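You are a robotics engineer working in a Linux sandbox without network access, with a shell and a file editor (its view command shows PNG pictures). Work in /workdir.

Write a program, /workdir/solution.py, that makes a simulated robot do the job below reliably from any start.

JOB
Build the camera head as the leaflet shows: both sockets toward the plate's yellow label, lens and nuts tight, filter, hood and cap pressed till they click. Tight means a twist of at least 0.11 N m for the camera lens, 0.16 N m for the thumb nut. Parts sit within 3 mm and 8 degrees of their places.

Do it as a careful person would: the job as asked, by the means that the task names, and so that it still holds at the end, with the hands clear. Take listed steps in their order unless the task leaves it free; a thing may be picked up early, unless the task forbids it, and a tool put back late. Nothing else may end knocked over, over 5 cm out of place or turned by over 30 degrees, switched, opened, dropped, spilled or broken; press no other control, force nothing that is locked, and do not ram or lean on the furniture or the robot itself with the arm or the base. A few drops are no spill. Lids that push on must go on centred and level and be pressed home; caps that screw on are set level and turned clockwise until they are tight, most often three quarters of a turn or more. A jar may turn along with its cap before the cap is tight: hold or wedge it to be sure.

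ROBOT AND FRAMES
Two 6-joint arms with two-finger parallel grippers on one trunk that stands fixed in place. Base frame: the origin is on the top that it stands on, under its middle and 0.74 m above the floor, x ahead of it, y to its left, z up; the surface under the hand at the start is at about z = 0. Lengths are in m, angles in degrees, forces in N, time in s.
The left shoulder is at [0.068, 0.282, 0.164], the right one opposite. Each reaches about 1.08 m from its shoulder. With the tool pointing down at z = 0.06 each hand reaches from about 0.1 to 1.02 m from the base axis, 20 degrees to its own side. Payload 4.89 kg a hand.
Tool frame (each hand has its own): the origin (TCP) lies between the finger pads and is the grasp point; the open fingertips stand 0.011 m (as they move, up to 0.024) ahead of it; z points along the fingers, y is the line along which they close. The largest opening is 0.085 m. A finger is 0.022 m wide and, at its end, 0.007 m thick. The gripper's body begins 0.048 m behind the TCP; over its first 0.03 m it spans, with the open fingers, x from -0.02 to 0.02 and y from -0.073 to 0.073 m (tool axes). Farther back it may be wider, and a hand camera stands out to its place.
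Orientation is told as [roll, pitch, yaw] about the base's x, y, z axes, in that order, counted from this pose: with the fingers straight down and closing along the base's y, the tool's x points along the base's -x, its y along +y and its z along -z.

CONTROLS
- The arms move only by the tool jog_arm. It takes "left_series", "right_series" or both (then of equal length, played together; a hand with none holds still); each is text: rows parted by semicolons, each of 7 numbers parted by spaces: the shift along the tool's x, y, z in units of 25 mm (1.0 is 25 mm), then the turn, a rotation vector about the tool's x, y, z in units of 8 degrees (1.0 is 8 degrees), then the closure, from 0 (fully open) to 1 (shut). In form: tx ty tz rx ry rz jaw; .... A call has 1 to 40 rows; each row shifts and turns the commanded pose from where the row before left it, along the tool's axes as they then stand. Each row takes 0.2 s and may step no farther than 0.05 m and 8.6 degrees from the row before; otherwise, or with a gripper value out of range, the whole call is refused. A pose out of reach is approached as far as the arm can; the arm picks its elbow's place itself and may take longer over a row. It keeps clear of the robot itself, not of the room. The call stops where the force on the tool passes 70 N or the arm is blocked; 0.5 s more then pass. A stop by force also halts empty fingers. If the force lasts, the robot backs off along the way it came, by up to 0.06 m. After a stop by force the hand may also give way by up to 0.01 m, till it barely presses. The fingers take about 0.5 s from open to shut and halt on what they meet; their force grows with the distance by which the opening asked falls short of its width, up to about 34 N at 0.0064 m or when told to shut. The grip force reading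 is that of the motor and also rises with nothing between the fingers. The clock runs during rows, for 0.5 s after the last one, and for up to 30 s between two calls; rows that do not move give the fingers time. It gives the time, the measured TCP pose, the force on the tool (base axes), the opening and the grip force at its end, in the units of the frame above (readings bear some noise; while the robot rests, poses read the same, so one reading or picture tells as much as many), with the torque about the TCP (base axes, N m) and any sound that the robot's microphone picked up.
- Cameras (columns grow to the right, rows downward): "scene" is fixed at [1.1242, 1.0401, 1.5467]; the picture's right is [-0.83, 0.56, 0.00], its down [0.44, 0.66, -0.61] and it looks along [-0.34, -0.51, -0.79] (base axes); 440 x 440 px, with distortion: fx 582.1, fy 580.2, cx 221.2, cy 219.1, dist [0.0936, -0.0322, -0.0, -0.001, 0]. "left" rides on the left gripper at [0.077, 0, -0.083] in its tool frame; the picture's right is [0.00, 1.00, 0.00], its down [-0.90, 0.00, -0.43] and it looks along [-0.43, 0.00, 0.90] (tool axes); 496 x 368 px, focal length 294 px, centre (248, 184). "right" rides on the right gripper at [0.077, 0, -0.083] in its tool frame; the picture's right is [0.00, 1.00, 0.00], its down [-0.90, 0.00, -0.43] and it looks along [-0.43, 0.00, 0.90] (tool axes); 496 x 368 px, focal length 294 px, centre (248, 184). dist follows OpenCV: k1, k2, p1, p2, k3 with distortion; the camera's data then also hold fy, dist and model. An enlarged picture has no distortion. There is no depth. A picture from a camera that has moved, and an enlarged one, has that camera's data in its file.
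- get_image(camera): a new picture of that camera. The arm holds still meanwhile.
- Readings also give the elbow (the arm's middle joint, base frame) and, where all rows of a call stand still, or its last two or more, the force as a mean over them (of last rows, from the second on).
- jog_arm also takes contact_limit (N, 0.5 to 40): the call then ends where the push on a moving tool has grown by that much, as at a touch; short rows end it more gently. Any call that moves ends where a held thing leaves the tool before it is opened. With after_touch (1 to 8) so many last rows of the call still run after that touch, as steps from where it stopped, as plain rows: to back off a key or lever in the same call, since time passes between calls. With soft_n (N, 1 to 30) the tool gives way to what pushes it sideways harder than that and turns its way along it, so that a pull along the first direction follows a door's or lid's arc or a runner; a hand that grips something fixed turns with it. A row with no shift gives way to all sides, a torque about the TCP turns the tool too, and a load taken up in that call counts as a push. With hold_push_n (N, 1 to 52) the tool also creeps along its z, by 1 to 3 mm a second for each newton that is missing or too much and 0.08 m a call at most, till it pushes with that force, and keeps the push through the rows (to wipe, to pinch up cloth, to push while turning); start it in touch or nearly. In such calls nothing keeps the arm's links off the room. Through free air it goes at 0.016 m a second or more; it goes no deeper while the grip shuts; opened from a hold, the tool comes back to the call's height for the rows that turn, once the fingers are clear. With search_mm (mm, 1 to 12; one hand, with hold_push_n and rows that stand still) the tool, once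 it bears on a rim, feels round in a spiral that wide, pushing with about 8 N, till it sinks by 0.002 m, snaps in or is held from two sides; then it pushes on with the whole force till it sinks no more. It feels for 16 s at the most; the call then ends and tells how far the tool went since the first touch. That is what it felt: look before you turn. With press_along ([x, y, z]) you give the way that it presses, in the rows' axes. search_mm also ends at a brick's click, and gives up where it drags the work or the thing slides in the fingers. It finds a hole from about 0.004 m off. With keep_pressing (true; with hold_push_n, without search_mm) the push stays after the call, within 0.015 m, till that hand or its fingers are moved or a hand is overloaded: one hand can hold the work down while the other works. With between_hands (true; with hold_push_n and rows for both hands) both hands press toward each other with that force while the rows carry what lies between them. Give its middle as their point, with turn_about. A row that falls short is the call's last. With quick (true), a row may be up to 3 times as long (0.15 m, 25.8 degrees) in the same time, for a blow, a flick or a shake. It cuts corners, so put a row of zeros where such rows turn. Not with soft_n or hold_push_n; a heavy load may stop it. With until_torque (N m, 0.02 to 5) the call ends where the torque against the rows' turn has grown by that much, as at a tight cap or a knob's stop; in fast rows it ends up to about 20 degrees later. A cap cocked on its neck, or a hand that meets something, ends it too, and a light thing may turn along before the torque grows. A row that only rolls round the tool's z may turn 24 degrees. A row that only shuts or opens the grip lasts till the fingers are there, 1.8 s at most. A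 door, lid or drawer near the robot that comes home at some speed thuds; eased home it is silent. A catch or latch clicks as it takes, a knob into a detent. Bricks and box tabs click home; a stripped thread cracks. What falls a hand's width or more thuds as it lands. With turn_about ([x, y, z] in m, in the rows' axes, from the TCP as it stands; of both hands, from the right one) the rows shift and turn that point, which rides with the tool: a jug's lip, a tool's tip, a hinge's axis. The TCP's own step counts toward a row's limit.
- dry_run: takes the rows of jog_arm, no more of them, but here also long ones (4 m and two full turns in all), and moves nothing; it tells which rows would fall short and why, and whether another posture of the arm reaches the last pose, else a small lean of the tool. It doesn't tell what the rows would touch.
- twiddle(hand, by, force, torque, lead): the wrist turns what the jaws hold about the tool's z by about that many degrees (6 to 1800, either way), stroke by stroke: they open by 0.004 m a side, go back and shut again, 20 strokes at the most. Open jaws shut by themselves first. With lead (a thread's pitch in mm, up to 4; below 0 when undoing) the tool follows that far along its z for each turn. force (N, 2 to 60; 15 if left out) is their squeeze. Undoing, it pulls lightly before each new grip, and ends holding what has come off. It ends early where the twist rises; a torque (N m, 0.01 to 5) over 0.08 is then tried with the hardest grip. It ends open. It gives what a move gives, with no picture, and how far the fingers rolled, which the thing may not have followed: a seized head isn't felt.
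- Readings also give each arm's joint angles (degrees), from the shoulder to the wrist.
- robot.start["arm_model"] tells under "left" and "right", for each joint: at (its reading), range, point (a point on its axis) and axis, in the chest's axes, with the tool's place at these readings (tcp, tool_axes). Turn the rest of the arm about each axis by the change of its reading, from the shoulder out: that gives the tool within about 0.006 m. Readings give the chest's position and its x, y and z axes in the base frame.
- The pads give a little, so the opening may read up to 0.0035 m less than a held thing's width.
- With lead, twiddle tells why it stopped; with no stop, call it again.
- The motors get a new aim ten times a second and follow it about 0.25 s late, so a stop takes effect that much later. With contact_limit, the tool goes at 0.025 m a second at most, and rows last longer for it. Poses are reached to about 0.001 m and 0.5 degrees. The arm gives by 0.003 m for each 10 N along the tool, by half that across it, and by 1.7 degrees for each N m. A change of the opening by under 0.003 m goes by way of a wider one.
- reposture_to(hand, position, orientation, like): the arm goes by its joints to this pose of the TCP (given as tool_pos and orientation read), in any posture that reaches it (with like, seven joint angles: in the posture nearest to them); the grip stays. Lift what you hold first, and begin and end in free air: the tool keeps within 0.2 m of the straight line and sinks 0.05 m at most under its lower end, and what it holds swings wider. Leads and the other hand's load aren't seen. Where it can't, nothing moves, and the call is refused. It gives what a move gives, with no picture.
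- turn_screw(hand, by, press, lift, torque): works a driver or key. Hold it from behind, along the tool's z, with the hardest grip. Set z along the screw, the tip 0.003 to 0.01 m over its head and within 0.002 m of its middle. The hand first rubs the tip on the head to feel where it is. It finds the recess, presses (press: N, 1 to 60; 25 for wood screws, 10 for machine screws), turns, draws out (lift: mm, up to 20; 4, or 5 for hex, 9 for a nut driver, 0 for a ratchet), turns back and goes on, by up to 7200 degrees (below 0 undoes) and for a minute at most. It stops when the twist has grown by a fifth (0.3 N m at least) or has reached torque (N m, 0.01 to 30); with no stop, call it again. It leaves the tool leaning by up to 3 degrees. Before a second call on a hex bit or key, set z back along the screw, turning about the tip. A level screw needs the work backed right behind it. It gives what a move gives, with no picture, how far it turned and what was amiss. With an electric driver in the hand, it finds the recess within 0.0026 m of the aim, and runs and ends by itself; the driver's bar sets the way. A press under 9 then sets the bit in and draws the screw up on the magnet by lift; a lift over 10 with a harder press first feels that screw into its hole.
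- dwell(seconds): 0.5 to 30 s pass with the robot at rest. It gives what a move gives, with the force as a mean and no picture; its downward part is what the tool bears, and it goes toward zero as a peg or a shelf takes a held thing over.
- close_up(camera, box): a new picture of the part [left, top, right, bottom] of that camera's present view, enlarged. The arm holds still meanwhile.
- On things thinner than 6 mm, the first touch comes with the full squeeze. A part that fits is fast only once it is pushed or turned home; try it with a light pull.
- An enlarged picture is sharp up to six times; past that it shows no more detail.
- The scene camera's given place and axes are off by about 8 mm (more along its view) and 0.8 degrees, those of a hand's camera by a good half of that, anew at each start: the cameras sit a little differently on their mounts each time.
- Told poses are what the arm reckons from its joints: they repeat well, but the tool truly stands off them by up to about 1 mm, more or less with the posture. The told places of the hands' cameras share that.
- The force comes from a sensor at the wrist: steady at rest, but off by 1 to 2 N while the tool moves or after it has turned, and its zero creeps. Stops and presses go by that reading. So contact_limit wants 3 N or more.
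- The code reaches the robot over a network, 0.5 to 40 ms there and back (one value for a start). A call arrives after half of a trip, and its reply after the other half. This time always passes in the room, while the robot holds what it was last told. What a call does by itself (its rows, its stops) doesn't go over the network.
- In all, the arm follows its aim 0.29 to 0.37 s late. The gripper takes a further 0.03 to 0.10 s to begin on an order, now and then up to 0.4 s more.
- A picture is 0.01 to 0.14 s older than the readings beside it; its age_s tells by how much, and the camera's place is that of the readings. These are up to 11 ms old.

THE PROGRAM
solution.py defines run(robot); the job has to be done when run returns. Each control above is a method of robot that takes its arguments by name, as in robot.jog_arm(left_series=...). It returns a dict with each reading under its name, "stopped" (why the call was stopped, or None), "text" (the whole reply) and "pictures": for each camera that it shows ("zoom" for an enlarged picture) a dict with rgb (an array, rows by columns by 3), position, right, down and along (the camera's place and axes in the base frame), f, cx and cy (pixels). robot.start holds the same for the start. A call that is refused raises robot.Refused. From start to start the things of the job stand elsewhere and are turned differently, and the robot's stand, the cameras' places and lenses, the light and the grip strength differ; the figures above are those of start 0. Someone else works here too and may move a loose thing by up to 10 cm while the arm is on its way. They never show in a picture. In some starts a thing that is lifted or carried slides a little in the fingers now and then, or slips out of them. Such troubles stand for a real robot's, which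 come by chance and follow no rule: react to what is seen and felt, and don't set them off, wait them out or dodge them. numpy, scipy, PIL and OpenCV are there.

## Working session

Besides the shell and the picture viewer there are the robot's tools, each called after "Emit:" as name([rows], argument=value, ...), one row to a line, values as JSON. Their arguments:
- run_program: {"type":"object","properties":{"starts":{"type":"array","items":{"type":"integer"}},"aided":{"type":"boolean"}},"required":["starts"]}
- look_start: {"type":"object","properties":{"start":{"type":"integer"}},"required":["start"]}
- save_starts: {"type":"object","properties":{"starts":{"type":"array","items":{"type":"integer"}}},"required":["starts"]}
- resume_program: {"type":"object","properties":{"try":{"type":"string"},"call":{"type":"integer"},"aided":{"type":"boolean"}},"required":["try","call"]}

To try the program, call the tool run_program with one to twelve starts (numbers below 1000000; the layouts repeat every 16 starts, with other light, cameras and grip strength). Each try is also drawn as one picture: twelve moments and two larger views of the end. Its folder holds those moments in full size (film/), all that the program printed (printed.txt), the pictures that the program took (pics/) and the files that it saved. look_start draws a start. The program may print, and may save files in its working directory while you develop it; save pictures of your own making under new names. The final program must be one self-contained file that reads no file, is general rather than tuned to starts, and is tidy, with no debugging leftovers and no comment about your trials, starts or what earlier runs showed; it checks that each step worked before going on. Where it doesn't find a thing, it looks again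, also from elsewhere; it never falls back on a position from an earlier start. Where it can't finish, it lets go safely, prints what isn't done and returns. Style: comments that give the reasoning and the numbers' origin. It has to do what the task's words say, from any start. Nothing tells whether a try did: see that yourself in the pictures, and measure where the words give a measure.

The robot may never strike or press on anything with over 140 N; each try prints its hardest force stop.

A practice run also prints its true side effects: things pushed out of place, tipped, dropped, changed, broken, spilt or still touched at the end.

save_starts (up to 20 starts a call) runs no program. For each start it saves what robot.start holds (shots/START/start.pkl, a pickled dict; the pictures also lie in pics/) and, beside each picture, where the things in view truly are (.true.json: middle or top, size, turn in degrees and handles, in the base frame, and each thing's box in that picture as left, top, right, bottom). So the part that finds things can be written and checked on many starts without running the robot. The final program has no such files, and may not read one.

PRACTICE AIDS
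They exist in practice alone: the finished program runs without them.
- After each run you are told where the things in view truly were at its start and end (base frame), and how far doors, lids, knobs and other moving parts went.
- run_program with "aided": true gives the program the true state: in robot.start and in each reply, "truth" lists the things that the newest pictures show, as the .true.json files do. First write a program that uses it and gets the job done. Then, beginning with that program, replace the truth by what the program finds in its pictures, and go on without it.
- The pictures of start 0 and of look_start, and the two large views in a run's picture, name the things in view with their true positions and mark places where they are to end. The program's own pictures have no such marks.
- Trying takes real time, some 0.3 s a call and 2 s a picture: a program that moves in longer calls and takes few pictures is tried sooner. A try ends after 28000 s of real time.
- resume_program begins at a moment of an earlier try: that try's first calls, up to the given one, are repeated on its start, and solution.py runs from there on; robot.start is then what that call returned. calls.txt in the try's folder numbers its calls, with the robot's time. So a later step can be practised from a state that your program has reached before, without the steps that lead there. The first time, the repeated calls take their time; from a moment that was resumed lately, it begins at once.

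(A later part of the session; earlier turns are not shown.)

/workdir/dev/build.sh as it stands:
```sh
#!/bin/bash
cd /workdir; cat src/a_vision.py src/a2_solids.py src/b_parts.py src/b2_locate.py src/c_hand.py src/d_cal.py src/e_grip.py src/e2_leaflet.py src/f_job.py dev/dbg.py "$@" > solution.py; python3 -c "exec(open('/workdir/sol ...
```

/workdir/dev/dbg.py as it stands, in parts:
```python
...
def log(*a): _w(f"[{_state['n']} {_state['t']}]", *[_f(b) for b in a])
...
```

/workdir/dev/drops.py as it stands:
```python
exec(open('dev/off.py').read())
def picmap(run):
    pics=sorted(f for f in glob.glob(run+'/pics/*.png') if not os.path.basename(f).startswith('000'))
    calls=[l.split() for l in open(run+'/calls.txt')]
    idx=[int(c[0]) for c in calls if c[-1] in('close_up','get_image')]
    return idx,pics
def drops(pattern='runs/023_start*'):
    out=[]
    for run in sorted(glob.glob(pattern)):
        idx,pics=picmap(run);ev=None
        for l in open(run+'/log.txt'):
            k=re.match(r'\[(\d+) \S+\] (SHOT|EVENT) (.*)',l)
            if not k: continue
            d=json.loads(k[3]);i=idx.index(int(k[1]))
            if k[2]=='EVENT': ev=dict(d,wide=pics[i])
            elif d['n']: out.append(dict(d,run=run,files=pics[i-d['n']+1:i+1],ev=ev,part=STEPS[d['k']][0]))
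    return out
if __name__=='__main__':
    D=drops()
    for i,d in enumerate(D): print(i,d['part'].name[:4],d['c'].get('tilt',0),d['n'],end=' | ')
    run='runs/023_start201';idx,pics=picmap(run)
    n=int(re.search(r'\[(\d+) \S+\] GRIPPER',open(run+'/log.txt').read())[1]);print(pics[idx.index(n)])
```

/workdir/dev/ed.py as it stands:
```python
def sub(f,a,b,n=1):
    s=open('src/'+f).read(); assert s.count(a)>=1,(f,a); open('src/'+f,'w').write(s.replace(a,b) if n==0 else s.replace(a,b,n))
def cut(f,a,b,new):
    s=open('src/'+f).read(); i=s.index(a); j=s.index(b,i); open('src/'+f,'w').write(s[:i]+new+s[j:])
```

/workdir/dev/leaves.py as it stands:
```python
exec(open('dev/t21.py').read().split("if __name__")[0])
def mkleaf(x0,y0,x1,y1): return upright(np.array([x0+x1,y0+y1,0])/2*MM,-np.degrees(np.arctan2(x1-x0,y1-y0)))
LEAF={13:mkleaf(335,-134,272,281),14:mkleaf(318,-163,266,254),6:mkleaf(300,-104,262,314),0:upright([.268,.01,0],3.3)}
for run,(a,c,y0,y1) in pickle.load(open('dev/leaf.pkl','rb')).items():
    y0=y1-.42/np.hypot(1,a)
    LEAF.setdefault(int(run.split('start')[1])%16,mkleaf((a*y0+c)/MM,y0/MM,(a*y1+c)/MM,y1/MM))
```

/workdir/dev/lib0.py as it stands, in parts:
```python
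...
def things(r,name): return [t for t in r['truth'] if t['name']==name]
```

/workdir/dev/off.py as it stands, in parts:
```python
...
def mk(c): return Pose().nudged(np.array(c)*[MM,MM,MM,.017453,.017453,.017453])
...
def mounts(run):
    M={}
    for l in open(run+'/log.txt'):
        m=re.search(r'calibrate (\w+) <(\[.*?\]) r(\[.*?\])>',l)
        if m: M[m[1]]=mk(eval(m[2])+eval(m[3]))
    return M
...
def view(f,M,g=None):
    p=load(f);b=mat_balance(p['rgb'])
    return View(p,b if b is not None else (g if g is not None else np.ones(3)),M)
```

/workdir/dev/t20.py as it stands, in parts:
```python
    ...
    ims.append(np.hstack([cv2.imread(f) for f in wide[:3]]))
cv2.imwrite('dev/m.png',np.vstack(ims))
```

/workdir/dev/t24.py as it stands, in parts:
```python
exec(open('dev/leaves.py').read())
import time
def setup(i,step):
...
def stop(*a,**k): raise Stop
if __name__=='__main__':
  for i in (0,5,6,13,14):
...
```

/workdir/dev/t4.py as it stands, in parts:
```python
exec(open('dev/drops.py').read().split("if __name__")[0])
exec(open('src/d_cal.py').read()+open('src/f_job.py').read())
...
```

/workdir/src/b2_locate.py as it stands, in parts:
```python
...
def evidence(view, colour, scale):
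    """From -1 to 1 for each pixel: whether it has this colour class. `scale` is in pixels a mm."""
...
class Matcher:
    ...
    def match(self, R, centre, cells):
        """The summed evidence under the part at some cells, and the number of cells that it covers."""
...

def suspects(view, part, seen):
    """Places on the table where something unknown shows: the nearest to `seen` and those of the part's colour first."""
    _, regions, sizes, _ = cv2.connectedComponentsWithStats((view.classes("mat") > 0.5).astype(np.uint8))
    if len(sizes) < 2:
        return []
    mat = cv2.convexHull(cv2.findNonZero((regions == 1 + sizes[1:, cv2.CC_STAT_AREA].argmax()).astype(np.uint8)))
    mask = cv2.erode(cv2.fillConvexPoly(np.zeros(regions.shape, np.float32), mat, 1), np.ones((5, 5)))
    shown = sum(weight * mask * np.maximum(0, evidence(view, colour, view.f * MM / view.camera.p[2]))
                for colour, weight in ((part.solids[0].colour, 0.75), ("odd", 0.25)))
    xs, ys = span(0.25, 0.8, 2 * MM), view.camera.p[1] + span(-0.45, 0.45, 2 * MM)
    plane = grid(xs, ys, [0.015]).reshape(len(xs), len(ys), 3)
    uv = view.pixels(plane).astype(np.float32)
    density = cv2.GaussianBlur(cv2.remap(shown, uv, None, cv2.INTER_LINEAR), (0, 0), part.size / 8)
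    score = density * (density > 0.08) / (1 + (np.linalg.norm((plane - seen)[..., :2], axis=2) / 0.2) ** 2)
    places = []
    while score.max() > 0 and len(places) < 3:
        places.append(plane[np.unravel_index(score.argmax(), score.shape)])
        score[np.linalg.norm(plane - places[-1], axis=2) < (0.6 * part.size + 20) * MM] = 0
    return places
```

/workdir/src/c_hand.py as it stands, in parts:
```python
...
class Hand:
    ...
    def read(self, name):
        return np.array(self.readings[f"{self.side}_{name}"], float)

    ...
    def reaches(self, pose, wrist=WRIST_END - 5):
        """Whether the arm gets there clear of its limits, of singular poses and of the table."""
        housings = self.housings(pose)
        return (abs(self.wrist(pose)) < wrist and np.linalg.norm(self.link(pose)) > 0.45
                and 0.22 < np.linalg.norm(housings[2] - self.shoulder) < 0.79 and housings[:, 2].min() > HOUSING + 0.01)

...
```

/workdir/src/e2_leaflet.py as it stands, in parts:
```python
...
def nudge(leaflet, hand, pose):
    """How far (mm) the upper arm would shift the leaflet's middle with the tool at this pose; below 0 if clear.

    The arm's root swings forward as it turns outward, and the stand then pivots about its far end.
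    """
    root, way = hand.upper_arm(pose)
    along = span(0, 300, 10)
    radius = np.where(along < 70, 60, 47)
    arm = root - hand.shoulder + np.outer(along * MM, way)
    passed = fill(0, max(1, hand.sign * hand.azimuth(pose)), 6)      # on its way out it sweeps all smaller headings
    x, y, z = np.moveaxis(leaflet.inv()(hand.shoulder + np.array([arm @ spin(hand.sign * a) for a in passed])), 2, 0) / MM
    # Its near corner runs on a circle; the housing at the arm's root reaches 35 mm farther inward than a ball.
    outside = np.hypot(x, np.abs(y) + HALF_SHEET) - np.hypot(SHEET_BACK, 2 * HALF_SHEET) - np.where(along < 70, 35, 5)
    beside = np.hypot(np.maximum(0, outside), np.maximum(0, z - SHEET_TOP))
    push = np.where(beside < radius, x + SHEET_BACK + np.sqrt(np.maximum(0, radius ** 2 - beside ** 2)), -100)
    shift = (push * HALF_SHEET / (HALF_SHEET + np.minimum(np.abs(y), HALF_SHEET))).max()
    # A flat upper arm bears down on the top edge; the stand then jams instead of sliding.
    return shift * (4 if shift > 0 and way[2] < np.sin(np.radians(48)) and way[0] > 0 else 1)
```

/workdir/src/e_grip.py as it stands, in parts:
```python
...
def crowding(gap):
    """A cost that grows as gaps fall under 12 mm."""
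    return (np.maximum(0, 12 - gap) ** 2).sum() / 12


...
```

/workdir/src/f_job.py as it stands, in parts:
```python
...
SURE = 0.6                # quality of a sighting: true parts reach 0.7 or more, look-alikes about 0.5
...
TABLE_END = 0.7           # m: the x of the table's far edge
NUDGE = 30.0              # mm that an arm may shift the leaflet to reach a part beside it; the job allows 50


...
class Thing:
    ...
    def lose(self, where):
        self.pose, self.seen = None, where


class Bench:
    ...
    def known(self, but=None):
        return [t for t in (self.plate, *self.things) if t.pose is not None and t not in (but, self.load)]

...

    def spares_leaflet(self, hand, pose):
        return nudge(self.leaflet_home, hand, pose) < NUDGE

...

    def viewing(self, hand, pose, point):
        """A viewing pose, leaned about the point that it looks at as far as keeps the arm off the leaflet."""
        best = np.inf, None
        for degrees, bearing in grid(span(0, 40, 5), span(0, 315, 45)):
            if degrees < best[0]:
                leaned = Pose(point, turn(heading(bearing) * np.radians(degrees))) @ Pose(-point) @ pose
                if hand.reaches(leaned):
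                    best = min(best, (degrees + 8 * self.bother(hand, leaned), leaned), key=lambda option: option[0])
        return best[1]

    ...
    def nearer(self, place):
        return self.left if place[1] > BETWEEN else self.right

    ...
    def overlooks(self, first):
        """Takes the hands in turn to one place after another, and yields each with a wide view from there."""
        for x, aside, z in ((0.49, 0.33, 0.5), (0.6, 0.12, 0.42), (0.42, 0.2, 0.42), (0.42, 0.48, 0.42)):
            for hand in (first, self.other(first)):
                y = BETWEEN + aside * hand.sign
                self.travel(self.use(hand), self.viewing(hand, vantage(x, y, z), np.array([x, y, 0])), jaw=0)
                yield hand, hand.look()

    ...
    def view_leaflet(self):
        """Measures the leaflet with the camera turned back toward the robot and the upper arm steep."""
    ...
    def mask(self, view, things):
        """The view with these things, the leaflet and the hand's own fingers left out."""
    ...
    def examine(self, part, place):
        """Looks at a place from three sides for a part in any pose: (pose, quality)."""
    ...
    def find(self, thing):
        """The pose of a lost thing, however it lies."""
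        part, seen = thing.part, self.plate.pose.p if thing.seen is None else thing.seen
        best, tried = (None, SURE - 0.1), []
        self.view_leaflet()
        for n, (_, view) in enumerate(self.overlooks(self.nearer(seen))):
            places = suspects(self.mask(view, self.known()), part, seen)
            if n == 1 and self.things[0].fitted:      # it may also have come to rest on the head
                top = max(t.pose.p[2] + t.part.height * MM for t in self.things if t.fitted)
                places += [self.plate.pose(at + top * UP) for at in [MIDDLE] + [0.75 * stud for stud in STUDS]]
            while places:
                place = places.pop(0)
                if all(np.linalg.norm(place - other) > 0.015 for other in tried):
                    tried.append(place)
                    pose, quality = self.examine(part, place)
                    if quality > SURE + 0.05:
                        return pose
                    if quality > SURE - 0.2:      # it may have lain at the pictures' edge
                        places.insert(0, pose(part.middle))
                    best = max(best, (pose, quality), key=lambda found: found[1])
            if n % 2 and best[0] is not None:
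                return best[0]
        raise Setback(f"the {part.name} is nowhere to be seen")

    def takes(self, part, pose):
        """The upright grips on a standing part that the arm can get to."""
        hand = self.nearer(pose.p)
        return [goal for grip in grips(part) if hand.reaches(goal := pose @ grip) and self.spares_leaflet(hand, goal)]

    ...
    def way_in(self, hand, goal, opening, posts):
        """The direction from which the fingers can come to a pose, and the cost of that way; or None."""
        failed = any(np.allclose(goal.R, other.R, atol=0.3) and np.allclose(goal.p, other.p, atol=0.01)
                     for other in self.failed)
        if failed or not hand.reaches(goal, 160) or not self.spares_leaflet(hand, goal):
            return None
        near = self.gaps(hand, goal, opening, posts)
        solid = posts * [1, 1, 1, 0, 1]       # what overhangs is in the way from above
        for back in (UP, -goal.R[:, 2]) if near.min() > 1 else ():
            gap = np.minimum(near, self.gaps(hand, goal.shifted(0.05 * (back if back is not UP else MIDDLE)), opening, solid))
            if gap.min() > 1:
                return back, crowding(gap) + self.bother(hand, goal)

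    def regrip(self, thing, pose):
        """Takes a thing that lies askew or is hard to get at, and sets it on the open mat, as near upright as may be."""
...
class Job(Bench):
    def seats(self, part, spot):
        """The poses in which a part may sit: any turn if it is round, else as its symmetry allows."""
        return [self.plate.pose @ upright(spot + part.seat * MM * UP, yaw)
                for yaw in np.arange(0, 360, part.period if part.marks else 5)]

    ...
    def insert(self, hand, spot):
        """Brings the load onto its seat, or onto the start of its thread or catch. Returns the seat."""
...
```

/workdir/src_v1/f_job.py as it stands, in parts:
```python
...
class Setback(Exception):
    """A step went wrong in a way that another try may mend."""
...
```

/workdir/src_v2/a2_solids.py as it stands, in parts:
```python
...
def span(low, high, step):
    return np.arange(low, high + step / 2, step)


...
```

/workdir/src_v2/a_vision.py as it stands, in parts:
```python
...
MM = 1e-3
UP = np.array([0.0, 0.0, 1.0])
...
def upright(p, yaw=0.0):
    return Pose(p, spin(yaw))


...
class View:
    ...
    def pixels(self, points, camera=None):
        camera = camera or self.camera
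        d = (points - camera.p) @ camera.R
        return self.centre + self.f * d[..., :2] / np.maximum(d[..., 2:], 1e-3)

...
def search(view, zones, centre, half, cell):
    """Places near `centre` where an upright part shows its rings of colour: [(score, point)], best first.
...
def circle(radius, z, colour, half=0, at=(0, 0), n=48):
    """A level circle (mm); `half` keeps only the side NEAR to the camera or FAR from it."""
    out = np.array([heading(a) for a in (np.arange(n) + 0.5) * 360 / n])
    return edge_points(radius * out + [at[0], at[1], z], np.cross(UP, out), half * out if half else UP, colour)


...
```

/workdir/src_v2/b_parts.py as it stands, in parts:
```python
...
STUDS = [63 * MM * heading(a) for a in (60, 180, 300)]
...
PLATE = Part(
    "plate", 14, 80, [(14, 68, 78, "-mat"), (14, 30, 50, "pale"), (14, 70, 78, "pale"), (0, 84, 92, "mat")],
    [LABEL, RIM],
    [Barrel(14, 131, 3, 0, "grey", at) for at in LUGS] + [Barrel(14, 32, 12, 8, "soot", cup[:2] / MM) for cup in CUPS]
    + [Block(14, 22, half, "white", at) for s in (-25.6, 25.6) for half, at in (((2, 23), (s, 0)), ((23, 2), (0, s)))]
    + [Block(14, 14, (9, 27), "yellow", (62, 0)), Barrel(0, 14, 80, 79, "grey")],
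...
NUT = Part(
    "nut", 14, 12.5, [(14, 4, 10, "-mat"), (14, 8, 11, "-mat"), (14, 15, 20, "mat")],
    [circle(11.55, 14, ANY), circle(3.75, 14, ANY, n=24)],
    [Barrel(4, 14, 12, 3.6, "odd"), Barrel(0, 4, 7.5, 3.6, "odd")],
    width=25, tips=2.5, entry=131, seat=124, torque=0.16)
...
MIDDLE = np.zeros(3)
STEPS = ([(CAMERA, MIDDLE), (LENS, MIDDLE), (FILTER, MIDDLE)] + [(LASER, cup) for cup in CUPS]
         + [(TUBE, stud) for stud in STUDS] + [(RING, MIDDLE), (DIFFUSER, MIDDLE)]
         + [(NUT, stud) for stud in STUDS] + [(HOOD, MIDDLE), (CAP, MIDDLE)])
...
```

```bash
cd /workdir && python3 - <<'E'
import re,glob,numpy as np
for f in sorted(glob.glob('runs/02[269]_*/log.txt')):
    big=[]
    for l in open(f):
        m=re.match(r' +\((\d+) (\S+)\) (\w) jog p=(\[.*?\]) o=(\[.*?\]) F=(\[.*?\])',l)
        if m:
            p,o,F=map(eval,m.groups()[3:]);
            if p[2]>190 and np.linalg.norm(F)>5: big.append((int(m[1]),m[3],round(np.linalg.norm(F))))
    print(f[5:17],len(big),big[:6])
E
grep -E "^ +\([0-9]+ [0-9.]+\) l" runs/029_start414/log.txt | sed -n '1,12p;60,100p' | cut -c1-130
```

```text
022_start101 0 []
022_start102 0 []
022_start103 0 []
022_start104 0 []
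022_start105 0 []
022_start106 0 []
022_start107 0 []
022_start108 0 []
022_start109 0 []
022_start110 1 [(194, 'l', 6)]
022_start111 0 []
022_start112 0 []
026_start305 13 [(69, 'r', 5), (116, 'r', 5), (162, 'r', 8), (192, 'r', 8), (217, 'r', 8), (218, 'r', 8)]
026_start306 35 [(51, 'r', 5), (68, 'r', 7), (90, 'r', 9), (91, 'r', 14), (111, 'r', 6), (138, 'l', 6)]
026_start307 44 [(153, 'l', 9), (162, 'l', 9), (183, 'l', 12), (185, 'l', 5), (197, 'l', 6), (199, 'l', 6)]
026_start308 9 [(89, 'r', 5), (90, 'r', 8), (104, 'r', 6), (122, 'r', 10), (136, 'r', 10), (155, 'r', 6)]
026_start309 13 [(65, 'r', 9), (109, 'r', 8), (140, 'r', 8), (142, 'r', 5), (285, 'l', 6), (342, 'r', 8)]
026_start310 28 [(81, 'l', 16), (83, 'l', 5), (87, 'l', 23), (95, 'l', 13), (107, 'l', 9), (171, 'l', 10)]
026_start311 22 [(49, 'r', 6), (60, 'r', 7), (67, 'r', 5), (69, 'r', 10), (95, 'r', 6), (108, 'r', 15)]
026_start312 49 [(52, 'r', 9), (63, 'r', 5), (68, 'r', 12), (70, 'r', 8), (72, 'r', 9), (83, 'l', 9)]
029_start400 0 []
029_start406 27 [(5, 'l', 6), (34, 'l', 6), (105, 'r', 5), (106, 'r', 5), (153, 'l', 5), (164, 'l', 8)]
029_start413 174 [(2, 'r', 6), (27, 'r', 6), (96, 'r', 7), (97, 'r', 8), (116, 'r', 5), (140, 'l', 8)]
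029_start414 32 [(1, 'l', 5), (2, 'r', 5), (26, 'l', 5), (56, 'l', 5), (96, 'r', 6), (97, 'r', 7)]
    (1 3.5) l jog p=[300.0, 250.0, 600.0] o=[-0.1, 0.0, -34.9] F=[0.3, 4.5, 2.8] w=85.2  
    (17 40.5) l jog p=[512.2, 166.4, 199.9] o=[-0.1, 0.0, -0.1] F=[-0.3, 0.2, 0.4] w=85.2  
    (18 41.4) l jog p=[512.2, 166.5, 200.0] o=[-0.1, 0.0, -0.1] F=[-0.2, 0.2, 0.4] w=85.2  
    (20 44.7) l jog p=[511.0, 86.5, 179.6] o=[-0.1, 0.4, -100.0] F=[-1.4, 12.0, 8.0] w=85.2  
    (22 50.1) l jog p=[514.4, 106.3, 180.0] o=[-0.1, -0.2, 80.2] F=[0.4, -10.8, -6.5] w=85.2  
    (24 53.1) l jog p=[522.3, 56.5, 179.6] o=[0.0, 0.0, 0.1] F=[-0.4, 0.4, -0.7] w=85.2  
    (26 57.8) l jog p=[299.2, 249.3, 599.3] o=[0.0, 0.2, -34.6] F=[-0.1, 4.8, 2.6] w=85.2  
    (47 77.9) l jog p=[541.2, 293.4, 374.8] o=[20.8, 15.0, 5.6] F=[0.8, -1.5, -0.3] w=85.2  
    (56 83.9) l jog p=[299.8, 249.8, 599.7] o=[0.1, -0.2, -34.7] F=[0.4, 4.6, 2.6] w=85.2  
    (118 280.1) l jog p=[571.9, 82.7, 220.3] o=[-0.2, 0.0, -103.9] F=[-1.9, 12.9, 7.7] w=85.2  
    (120 282.9) l jog p=[517.0, 239.0, 114.3] o=[0.1, -0.1, -90.0] F=[-0.3, 11.0, 7.2] w=23.7  
    (122 284.1) l jog p=[517.8, 238.4, 82.9] o=[0.1, -0.1, -90.0] F=[-1.0, 11.7, 7.4] w=23.7  
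    (255 514.5) l jog p=[299.6, 250.5, 600.4] o=[0.0, -0.1, -34.8] F=[1.1, 16.3, 7.3] w=85.2  
    (259 526.3) l jog p=[541.1, 395.7, 398.1] o=[5.0, 16.1, 1.4] F=[2.2, 10.0, 3.0] w=85.2  
    (261 532.3) l jog p=[374.3, 493.1, 212.6] o=[7.2, 34.4, -77.8] F=[2.2, 19.2, 9.5] w=85.2  
    (263 537.3) l jog p=[351.6, 424.1, 175.9] o=[10.3, -17.5, 58.7] F=[1.7, 2.7, 0.9] w=85.2  
    (265 541.5) l jog p=[456.0, 480.6, 195.8] o=[-20.0, 0.1, -179.8] F=[0.6, -5.1, -4.5] w=85.2  
    (267 558.2) l jog p=[300.5, 251.1, 600.2] o=[-0.1, 0.1, -35.1] F=[1.0, 15.5, 6.3] w=85.2  
    (271 569.8) l jog p=[541.3, 396.0, 397.4] o=[5.0, 16.1, 1.3] F=[1.8, 10.1, 2.8] w=85.2  
    (273 577.7) l jog p=[429.1, 498.2, 204.1] o=[-23.9, 19.0, -143.9] F=[2.1, 24.3, 12.2] w=85.2  
    (275 581.5) l jog p=[322.3, 481.7, 198.4] o=[28.3, 21.6, -34.5] F=[1.6, 15.3, 8.3] w=85.2  
    (277 585.9) l jog p=[363.5, 425.3, 172.1] o=[3.7, -19.6, 79.4] F=[0.5, 0.3, -1.1] w=85.2  
    (279 599.2) l jog p=[299.8, 250.7, 600.5] o=[0.0, 0.2, -35.1] F=[0.3, 15.6, 6.4] w=85.2  
    (283 610.8) l jog p=[541.7, 395.1, 397.3] o=[5.2, 15.9, 1.5] F=[1.2, 9.6, 2.9] w=85.2  
    (285 617.5) l jog p=[430.0, 498.5, 204.5] o=[-23.8, 18.9, -144.0] F=[2.2, 23.8, 11.5] w=85.2  
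    (287 621.4) l jog p=[322.3, 482.3, 199.0] o=[28.0, 21.7, -34.8] F=[1.1, 14.4, 8.1] w=85.2  
    (289 625.8) l jog p=[363.5, 425.1, 172.2] o=[3.8, -19.7, 79.3] F=[1.2, 0.0, -1.7] w=85.2  
    (291 637.6) l jog p=[300.0, 249.5, 599.7] o=[-0.1, -0.2, -34.9] F=[0.9, 15.2, 6.6] w=85.2  
    (295 649.2) l jog p=[541.8, 395.9, 397.7] o=[5.1, 15.9, 1.4] F=[1.5, 10.1, 2.8] w=85.2  
    (297 657.1) l jog p=[428.9, 500.2, 204.3] o=[-24.0, 18.9, -144.2] F=[1.7, 23.8, 11.6] w=85.2  
    (299 660.9) l jog p=[322.0, 483.6, 198.6] o=[28.2, 21.7, -34.2] F=[1.4, 14.7, 7.4] w=85.2  
    (301 665.3) l jog p=[363.6, 426.3, 172.1] o=[3.9, -19.6, 79.2] F=[0.8, 0.1, -1.2] w=85.2  
    (303 679.6) l jog p=[299.5, 249.7, 599.7] o=[0.1, 0.1, -35.1] F=[0.8, 15.7, 5.6] w=85.2  
    (307 691.3) l jog p=[541.9, 395.2, 397.4] o=[5.2, 16.1, 1.4] F=[1.5, 9.7, 2.6] w=85.2  
    (309 698.8) l jog p=[429.6, 498.3, 204.2] o=[-23.7, 19.1, -143.9] F=[2.4, 23.5, 11.8] w=85.2  
    (311 702.6) l jog p=[322.8, 482.2, 198.4] o=[28.2, 21.5, -34.7] F=[1.8, 14.4, 7.5] w=85.2  
    (313 707.1) l jog p=[364.1, 425.1, 172.8] o=[3.6, -19.4, 79.5] F=[1.0, 0.1, -1.1] w=85.2  
    (315 721.7) l jog p=[299.9, 249.0, 600.0] o=[0.1, 0.0, -35.1] F=[1.3, 15.3, 5.9] w=85.2  
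```

```bash
cd /workdir && export OMP_NUM_THREADS=1 OPENBLAS_NUM_THREADS=1 && cat dev/t4.py | head -30; cat > dev/t25.py <<'E'
exec(open('dev/leaves.py').read())
exec(open('dev/drops.py').read().split("if __name__")[0].replace("exec(open('dev/off.py').read())",""))
from PIL import Image
run='runs/029_start413';idx,pics=picmap(run);M=mounts(run)
b=Job(NS(start=st));b.leaflet=upright([.3323,.0627,0],3.4)
pl=[l for l in open(run+'/log.txt') if re.match(r'\[4[0-3]\d \S+\] plate',l)][-1];m=re.search(r'<(\[.*?\]) r(\[.*?\])>',pl);b.plate.pose=mk(eval(m[1])+eval(m[2]))
for k in range(12):
    b.things[k].pose=b.seats(*STEPS[k])[0];b.things[k].fitted=True
b.things[13].pose=upright([.605,-.178,0]);b.things[14].pose=upright([.561,-.084,0])
wide=[(n,p) for n,p in zip(idx,pics) if 444<n<480 and 'zoom' not in p];print(wide)
ims=[]
for n,p in wide:
    side='left' if 'left' in p else 'right';v=b.mask(view(p,M[side]),b.known())
    S=suspects(v,NUT,np.array([.464,.046,.18]));print(n,np.round(np.array(S)/MM))
    e=evidence(v,'odd',v.f*MM/v.camera.p[2]);im=np.clip(v.image,0,255).astype(np.uint8)
    for s in S: cv2.circle(im,tuple(int(a) for a in v.pixels(s)),8,(255,0,255),1)
    ims.append(np.hstack([im,np.dstack([((e+1)*127).astype(np.uint8)]*3)]))
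Image.fromarray(np.vstack(ims)).save('dev/m.png')
E
python3 dev/t25.py
```

```text
exec(open('dev/drops.py').read().split("if __name__")[0])
exec(open('src/d_cal.py').read()+open('src/f_job.py').read())
import pickle
from types import SimpleNamespace as NS
cv2.setNumThreads(1)
D=drops()
st=pickle.load(open(sorted(glob.glob('shots/*/start.pkl'))[0],'rb'))
class Stop(Exception): pass
def bench(d):
    b=Job(NS(start=st)); M=mounts(d['run'])
    idx,pics=picmap(d['run'])
    for t in d['ev']['T']:
        if t['name'] not in NM or t.get('tilt',0)>3 or (t['name']==d['c']['name'] and np.linalg.norm(np.subtract(t['centre'],d['c']['centre']))<.011): continue
        po=foot(t);p=NM[t['name']]
        if p is PLATE: b.plate.pose=po; continue
        po.p[2]=t['centre'][2]-p.height/2*MM
        [x for x in b.things if x.part is p and x.pose is None][0].pose=po
    b.rack=[(400,y,3.5,0,32) for y in(-225,-170,-115)]+[(400,y,20,0,8) for y in range(-236,-103,11)]
    return b,M
def case(i):
    d=D[i];b,M=bench(d);part=d['part'];c=np.array(d['c']['centre'])
    if b.plate.pose is None: return f"{i} noplate"
    w=view(d['ev']['wide'],M[d['ev']['side']]);b.spot_leaflet(w)
    b.left.overview=b.right.overview=w
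    S=suspects(b.mask(view(d['ev']['wide'],M[d['ev']['side']]),b.known()),part,np.array(d['ev']['at']))
    e=[round(np.linalg.norm((s-c)[:2])/MM) for s in S]
    s=f"{i} {part.name[:4]} {d['c'].get('tilt',0)} susp {e}"
    if len(sys.argv)>1 and sys.argv[1]=='s': return s if not e or e[0]>25 else None
    g=mat_balance(load(d['ev']['wide'])['rgb'])
    po,q=locate([b.mask(view(f,M[d['side']],g),b.known()) for f in d['files']],part,c*[1,1,0]+.015*UP)
[(449, 'runs/029_start413/pics/416_right.png'), (472, 'runs/029_start413/pics/452_right.png'), (474, 'runs/029_start413/pics/455_left.png')]
449 [[416.  40.  15.]
 [410. -94.  15.]
 [472.  72.  15.]]
472 [[412. -94.  15.]
 [416.  40.  15.]
 [474.  38.  15.]]
474 [[506. 134.  15.]
 [404. 106.  15.]
 [452. 174.  15.]]
```

View /workdir/dev/m.png

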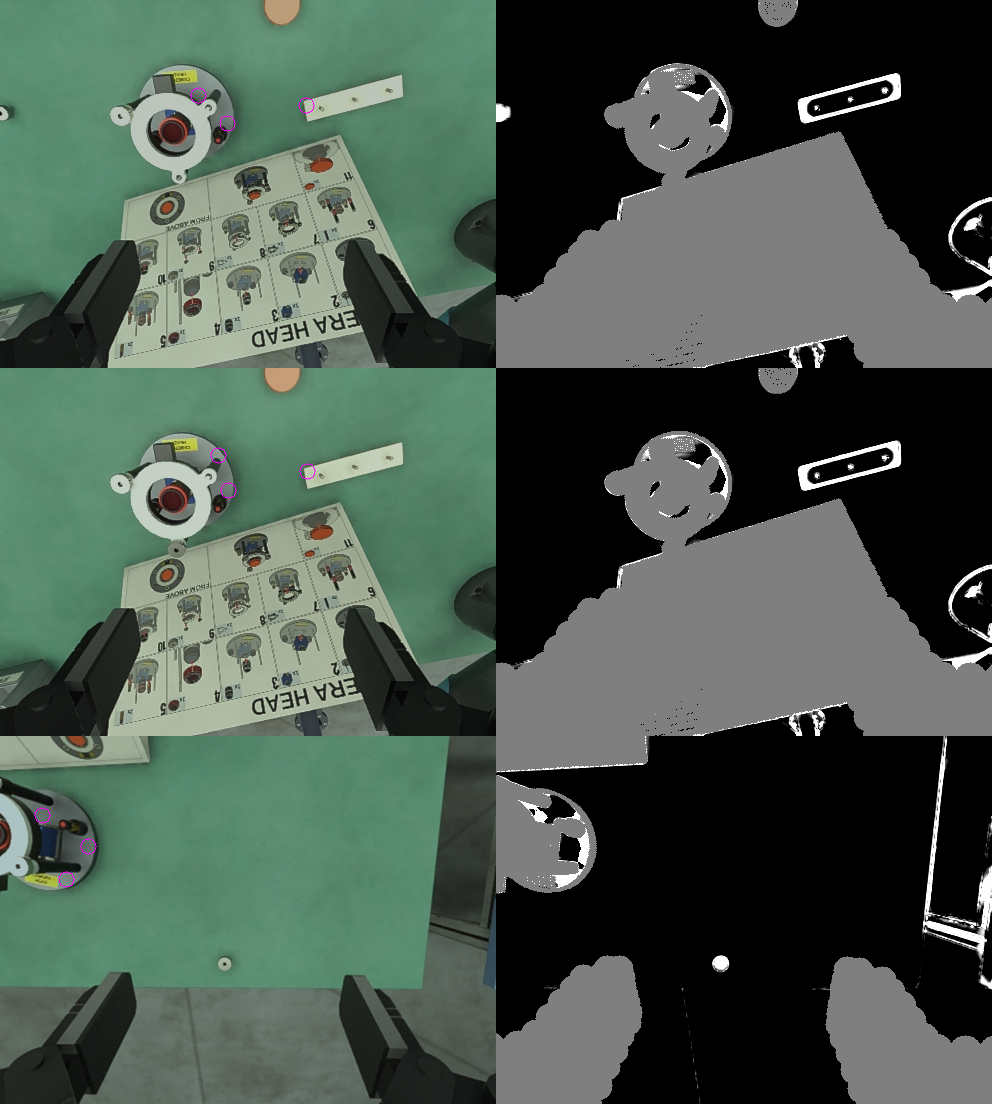

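```bash
cd /workdir && awk '/^\[441 /,/^\[468 /' runs/029_start413/log.txt | cut -c1-150 | head -40; ls runs/029_start413/pics | grep -v zoom | grep png | sed -n '1,200p' | awk '$0>="400" && $0<"470"' | tr '\n' ' '
```

```text
[441 1176.2] SETBACK the nut slipped out of the fingers
    (442 1181.7) l jog p=[298.9, 250.8, 600.8] o=[0.1, 0.0, -35.0] F=[4.8, -8.4, 9.4] w=85.3  
    (443 1185.5) r jog p=[449.2, 0.4, 420.0] o=[-0.1, -0.1, 165.0] F=[0.7, -1.4, 1.4] w=85.3  
[444 1185.5] leaflet <[332.3, 62.7, 0.0] r[0.0, 0.0, 3.4]> 0.73
    (445 1189.8) r jog p=[300.1, -250.0, 600.5] o=[0.1, 0.1, 55.0] F=[-0.4, -0.8, -1.5] w=85.3  
    (446 1193.4) l jog p=[541.4, 431.1, 399.5] o=[0.2, 16.1, -0.1] F=[2.2, -6.8, 5.7] w=85.3  
    (448 1198.8) l jog p=[560.1, 181.6, 208.5] o=[0.0, 0.0, -139.7] F=[8.3, -12.5, 14.3] w=85.3  
    (450 1202.0) l jog p=[471.5, 197.5, 208.0] o=[-0.3, -0.1, -59.9] F=[6.2, -10.2, 11.2] w=85.3  
    (452 1208.1) l jog p=[560.2, 90.8, 208.1] o=[-0.2, 0.3, 140.3] F=[0.0, 0.3, -0.1] w=85.3  
[453 1208.1] locate nut ((144.67 0.00 0.11) (144.31 13.98 0.12) (138.22 0.00 0.14) (137.95 0.00 0.16) (135.58 0.00 0.14) (120.17 30.56 0.21) (118.30 2
[453 1208.1] examine nut [506.0, 135.79, 15.0] <[503.5, 136.8, 0.0] r[0.0, 0.0, 4.0]> 0.11
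    (454 1218.2) l jog p=[465.9, 243.8, 208.3] o=[0.1, -0.2, -99.8] F=[7.4, -11.4, 13.2] w=85.3  
    (456 1221.3) l jog p=[388.3, 198.4, 208.2] o=[0.3, 0.0, -20.0] F=[5.1, -7.5, 8.1] w=85.3  
    (458 1227.2) l jog p=[553.9, 184.5, 193.7] o=[13.6, -6.3, 159.1] F=[-1.6, 0.0, -2.4] w=85.3  
[459 1227.2] locate nut ((243.09 0.00 0.00) (241.23 0.00 0.00) (241.22 0.00 0.00) (240.74 0.00 0.00) (222.19 0.00 0.00) (191.48 7.63 0.00) (187.70 12.
[459 1227.2] examine nut [454.0, 173.79, 15.0] <[460.0, 169.8, 0.0] r[0.0, -0.0, 44.1]> 0.00
    (460 1237.6) l jog p=[391.3, 174.5, 206.7] o=[-0.2, 0.0, -79.9] F=[6.4, -10.8, 12.1] w=85.3  
    (462 1240.4) l jog p=[337.9, 129.6, 207.2] o=[-0.1, 0.0, -20.0] F=[4.5, -8.3, 8.1] w=85.3  
    (464 1243.8) l jog p=[368.6, 45.1, 207.5] o=[0.2, 0.2, 60.0] F=[2.0, -2.6, 3.2] w=85.3  
[465 1243.8] locate nut ((121.55 16.16 0.17) (105.44 5.77 0.09) (101.20 3.67 0.09) (78.24 44.00 0.15) (74.42 29.61 0.16) (64.75 80.76 0.22) (63.69 56.
[465 1243.8] examine nut [404.0, 105.79, 15.0] <[399.8, 115.5, 40.7] r[0.9, 16.1, 6.5]> 0.17
    (466 1250.5) l jog p=[299.2, 249.5, 600.5] o=[0.2, -0.2, -34.9] F=[5.3, -8.4, 9.4] w=85.3  
    (467 1253.7) r jog p=[541.2, -229.5, 399.4] o=[0.0, 16.2, 0.1] F=[-1.6, -0.6, -3.1] w=85.3  
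    (469 1258.9) r jog p=[568.7, 58.1, 199.5] o=[-15.0, -1.4, -139.7] F=[-3.3, -0.3, -7.5] w=85.3  
    (471 1264.8) r jog p=[426.5, 3.2, 207.3] o=[0.1, -0.2, 40.1] F=[-0.1, -0.7, -2.2] w=85.3  
    (473 1268.0) r jog p=[515.2, -12.8, 207.2] o=[-0.3, 0.2, 120.1] F=[-0.3, -0.5, 0.7] w=85.3  
[474 1268.0] locate nut ((71.32 6.63 0.00) (70.48 71.81 0.00) (67.89 65.52 0.00) (46.14 50.50 0.00) (41.59 42.83 0.00) (41.22 69.16 0.00) (28.77 113.5
[474 1268.0] examine nut [480.0, 48.15, 15.0] <[479.5, 43.6, 16.0] r[-4.9, 4.5, 0.0]> 0.00
    (475 1275.0) r jog p=[299.7, -250.3, 599.8] o=[0.1, 0.1, 54.8] F=[-0.6, 0.0, -2.3] w=85.3  
    (476 1280.7) l jog p=[509.3, 36.9, 252.4] o=[-19.2, -6.9, 161.2] F=[7.0, -12.7, 13.4] w=85.3  
    (478 1283.6) l jog p=[497.5, 149.0, 268.8] o=[0.0, -0.1, -140.2] F=[8.1, -13.6, 14.6] w=85.3  
    (480 1287.3) l jog p=[390.4, 149.6, 268.9] o=[-0.1, -0.3, -39.9] F=[6.0, -9.4, 10.6] w=85.3  
[481 1287.3] locate nut ((418.32 16.41 0.47) (417.89 33.23 0.48) (397.19 17.82 0.45) (384.32 28.56 0.43) (380.24 13.66 0.41) (372.92 21.86 0.39) (332.
[481 1287.3] examine nut [444.36, 104.58, 138.0] <[451.2, 89.5, 138.2] r[16.4, 0.9, 5.7]> 0.47
    (482 1294.0) l jog p=[299.2, 249.7, 599.0] o=[-0.1, -0.3, -35.2] F=[5.0, -8.8, 9.4] w=85.3  
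    (483 1300.5) r jog p=[542.8, 95.2, 258.3] o=[-24.6, -2.1, -139.4] F=[-3.0, -0.3, -7.0] w=85.3  
    (485 1306.5) r jog p=[397.4, 42.9, 272.5] o=[-0.1, 0.0, 39.9] F=[0.0, -0.7, -2.4] w=85.3  
    (487 1309.7) r jog p=[486.0, 26.9, 272.4] o=[0.0, 0.0, 119.8] F=[0.0, -0.8, 0.4] w=85.3  
[488 1309.7] locate nut ((282.63 9.55 0.46) (282.57 16.88 0.44) (277.94 11.57 0.44) (268.36 53.00 0.44) (241.87 18.05 0.38) (241.25 43.18 0.42) (174.6
[488 1309.7] examine nut [451.4, 87.54, 144.93] <[480.7, 89.7, 111.3] r[4.6, 8.3, 5.7]> 0.46
416_right.png 452_right.png 455_left.png 
```

```bash
cd /workdir && export OMP_NUM_THREADS=1 OPENBLAS_NUM_THREADS=1 && python3 - <<'E'
exec(open('dev/ed.py').read())
sub('b2_locate.py','''def suspects(view, part, seen):
    """Places on the table where something unknown shows: the nearest to `seen` and those of the part's colour first."""
''','''def suspects(view, part, seen, circles):
    """Places where something unknown shows: some on the open mat, and some within the circles (x, y, radius; mm).

    The nearest to `seen` and those of the part's colour come first.
    """
''')
sub('b2_locate.py','''        return []
    mat = cv2.convexHull''','''        return [], []
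    mat = cv2.convexHull''')
s=open('src/b2_locate.py').read()
i=s.index("    uv = view.pixels(plane).astype(np.float32)\n    density")
s=s[:i]+'''    shown = cv2.remap(shown, view.pixels(plane).astype(np.float32), None, cv2.INTER_LINEAR)
    within = np.any([np.hypot(*(plane[..., :2] / MM - (x, y)).T).T < radius + 8 for x, y, radius in circles], axis=0)
    found = [], []
    for places, where in zip(found, (~within, within)):
        density = cv2.GaussianBlur(shown * where, (0, 0), part.size / 8)
        score = density * (density > 0.08) / (1 + (np.linalg.norm((plane - seen)[..., :2], axis=2) / 0.2) ** 2)
        while score.max() > 0 and len(places) < 3:
            places.append(plane[np.unravel_index(score.argmax(), score.shape)])
            score[np.linalg.norm(plane - places[-1], axis=2) < (0.6 * part.size + 20) * MM] = 0
    return found
'''
open('src/b2_locate.py','w').write(s)
cut('f_job.py','''        best, tried = (None, SURE - 0.1), []''','''    def takes(''','''        best, tried, doubtful = (None, SURE - 0.1), [], []
        circles = [(*self.plate.pose.p[:2] / MM, PLATE.radius)] + [post[:3] for post in self.rack]
        self.view_leaflet()
        for n, (_, view) in enumerate(self.overlooks(self.nearer(seen))):
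            # Plate and rack look like parts themselves, so they wait till both hands have searched the open mat.
            places, more = suspects(self.mask(view, self.known()), part, seen, circles)
            doubtful = sorted(doubtful + more, key=lambda place: np.linalg.norm(place - seen))
            if n == 1 and self.things[0].fitted:      # it may also have come to rest on the head
                top = max(t.pose.p[2] + t.part.height * MM for t in self.things if t.fitted)
                doubtful += [self.plate.pose(at + top * UP) for at in [MIDDLE] + [0.75 * stud for stud in STUDS]]
            if n % 2:
                places, doubtful = places + doubtful, []
            while places:
                place = places.pop(0)
                if all(np.linalg.norm(place - other) > 0.02 for other in tried):
                    tried.append(place)
                    pose, quality = self.examine(part, place)
                    if quality > SURE + 0.05:
                        return pose
                    if quality > SURE - 0.2:      # it may have lain at the pictures' edge
                        places.insert(0, pose(part.middle))
                    best = max(best, (pose, quality), key=lambda found: found[1])
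        if best[0] is None:
            raise Setback(f"the {part.name} is nowhere to be seen")
        return best[0]

''')
sub('f_job.py','''NUDGE = 30.0              # mm that an arm may shift the leaflet to reach a part beside it; the job allows 50
''','''NUDGE = 30.0              # mm that an arm may shift the leaflet to reach a part beside it,
MOST_NUDGE = 45.0         # and where there is no other way to it; the job allows 50
''')
cut('f_job.py','''    def spares_leaflet(''','''    def viewing(''','''    def spares_leaflet(self, hand, pose, limit=NUDGE):
        return nudge(self.leaflet_home, hand, pose) < limit

    def bother(self, hand, pose):
        """A cost, like crowding(), for any touch of the upper arm on the leaflet; steep past NUDGE."""
        past = nudge(self.leaflet_home, hand, pose) - NUDGE
        return max(0, 3 + nudge(self.leaflet, hand, pose)) / 4 + (30 + 3 * past if past > 0 else 0)

''')
sub('f_job.py','''or not hand.reaches(goal, 160) or not self.spares_leaflet(hand, goal):''','''or not hand.reaches(goal, 160) or not self.spares_leaflet(hand, goal, MOST_NUDGE):''')
sub('e2_leaflet.py','(4 if shift','(5 if shift')
E
dev/build.sh; cat > dev/t26.py <<'E'
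exec(open('dev/t24.py').read().split("if __name__")[0])
from multiprocessing import Pool
def case(a):
    i,step,x,y,yaw=a
    b=setup(i,step);t=b.things[step]
    for u in b.things[step+1:]: u.pose=None
    pose=upright([x,y,0],yaw);t.pose=pose
    if b.takes(t.part,pose): return '  .'
    t.lose(pose.p);b.use=stop
    try: b.regrip(t,pose)
    except Stop: return ('%3d'%nudge(b.leaflet,b.left,b.failed[-1]))+('' if LOG[-1][0]=='regrip' else 's')
    except Setback: return '  X'
if __name__=='__main__':
  with Pool(4) as P:
    for i in (6,13,14):
      for step in map(int,sys.argv[1:]):
        print('layout',i,STEPS[step][0].name)
        ys=span(.35,.65,.05)
        for x in span(.33,.68,.07): print(round(x,2),*P.map(case,[(i,step,x,y,(x*7919+y*10477)%120) for y in ys]))
E
nproc; time python3 dev/t26.py 9
```

```text
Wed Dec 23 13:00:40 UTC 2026
1
layout 6 diffuser
0.33   4  -4  12  28  25  39   X
0.4   .   .  28  28  36  33   X
0.47   .   .   .  28  31  40  44
0.54   .   .   .  27  32  42   X
0.61   .   .  27  34  39  44   X
0.68  24  30  34  38   X   X   X
layout 13 diffuser
0.33   0 -10   8  25  21  37   X
0.4   .   .   .  25  29  30  42
0.47   .   .   .  25  28  34  37
0.54   .   .   .  29  27  35  43
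0.61   .   .  28  27  33  37  38s
0.68   .   .  29  33  40  42   X
layout 14 diffuser
0.33   0 -12   9  28  24  39   X
0.4   .   .   .  27  31  33  43
0.47   .   .   .  28  28  35  39
0.54   .   .   .  25  25  35  42
0.61   .   .  24  25  32  33  41
0.68   .   .  29  28  36  40  43
real	0m55.669s
user	1m31.476s
sys	0m1.356s
```

```bash
cd /workdir && export OMP_NUM_THREADS=1 OPENBLAS_NUM_THREADS=1 && sed -i 's/for i in (6,13,14):/for i in (6,13):/; s/span(.35,.65,.05)/span(.35,.65,.1)/; s/span(.33,.68,.07)/span(.34,.67,.11)/' dev/t26.py && time timeout 570 python3 dev/t26.py 10
```

```text
layout 6 nut
0.34  -4   8  29   X
0.45   .  17  31   X
0.56   .  26  37   X
0.67  26  36   X   X
layout 13 nut
0.34  -4   4  28  42
0.45   .  14  29  40
0.56   .  19  31  42
0.67   .  30  40   X
real	3m0.309s
user	5m5.112s
sys	0m0.583s
```

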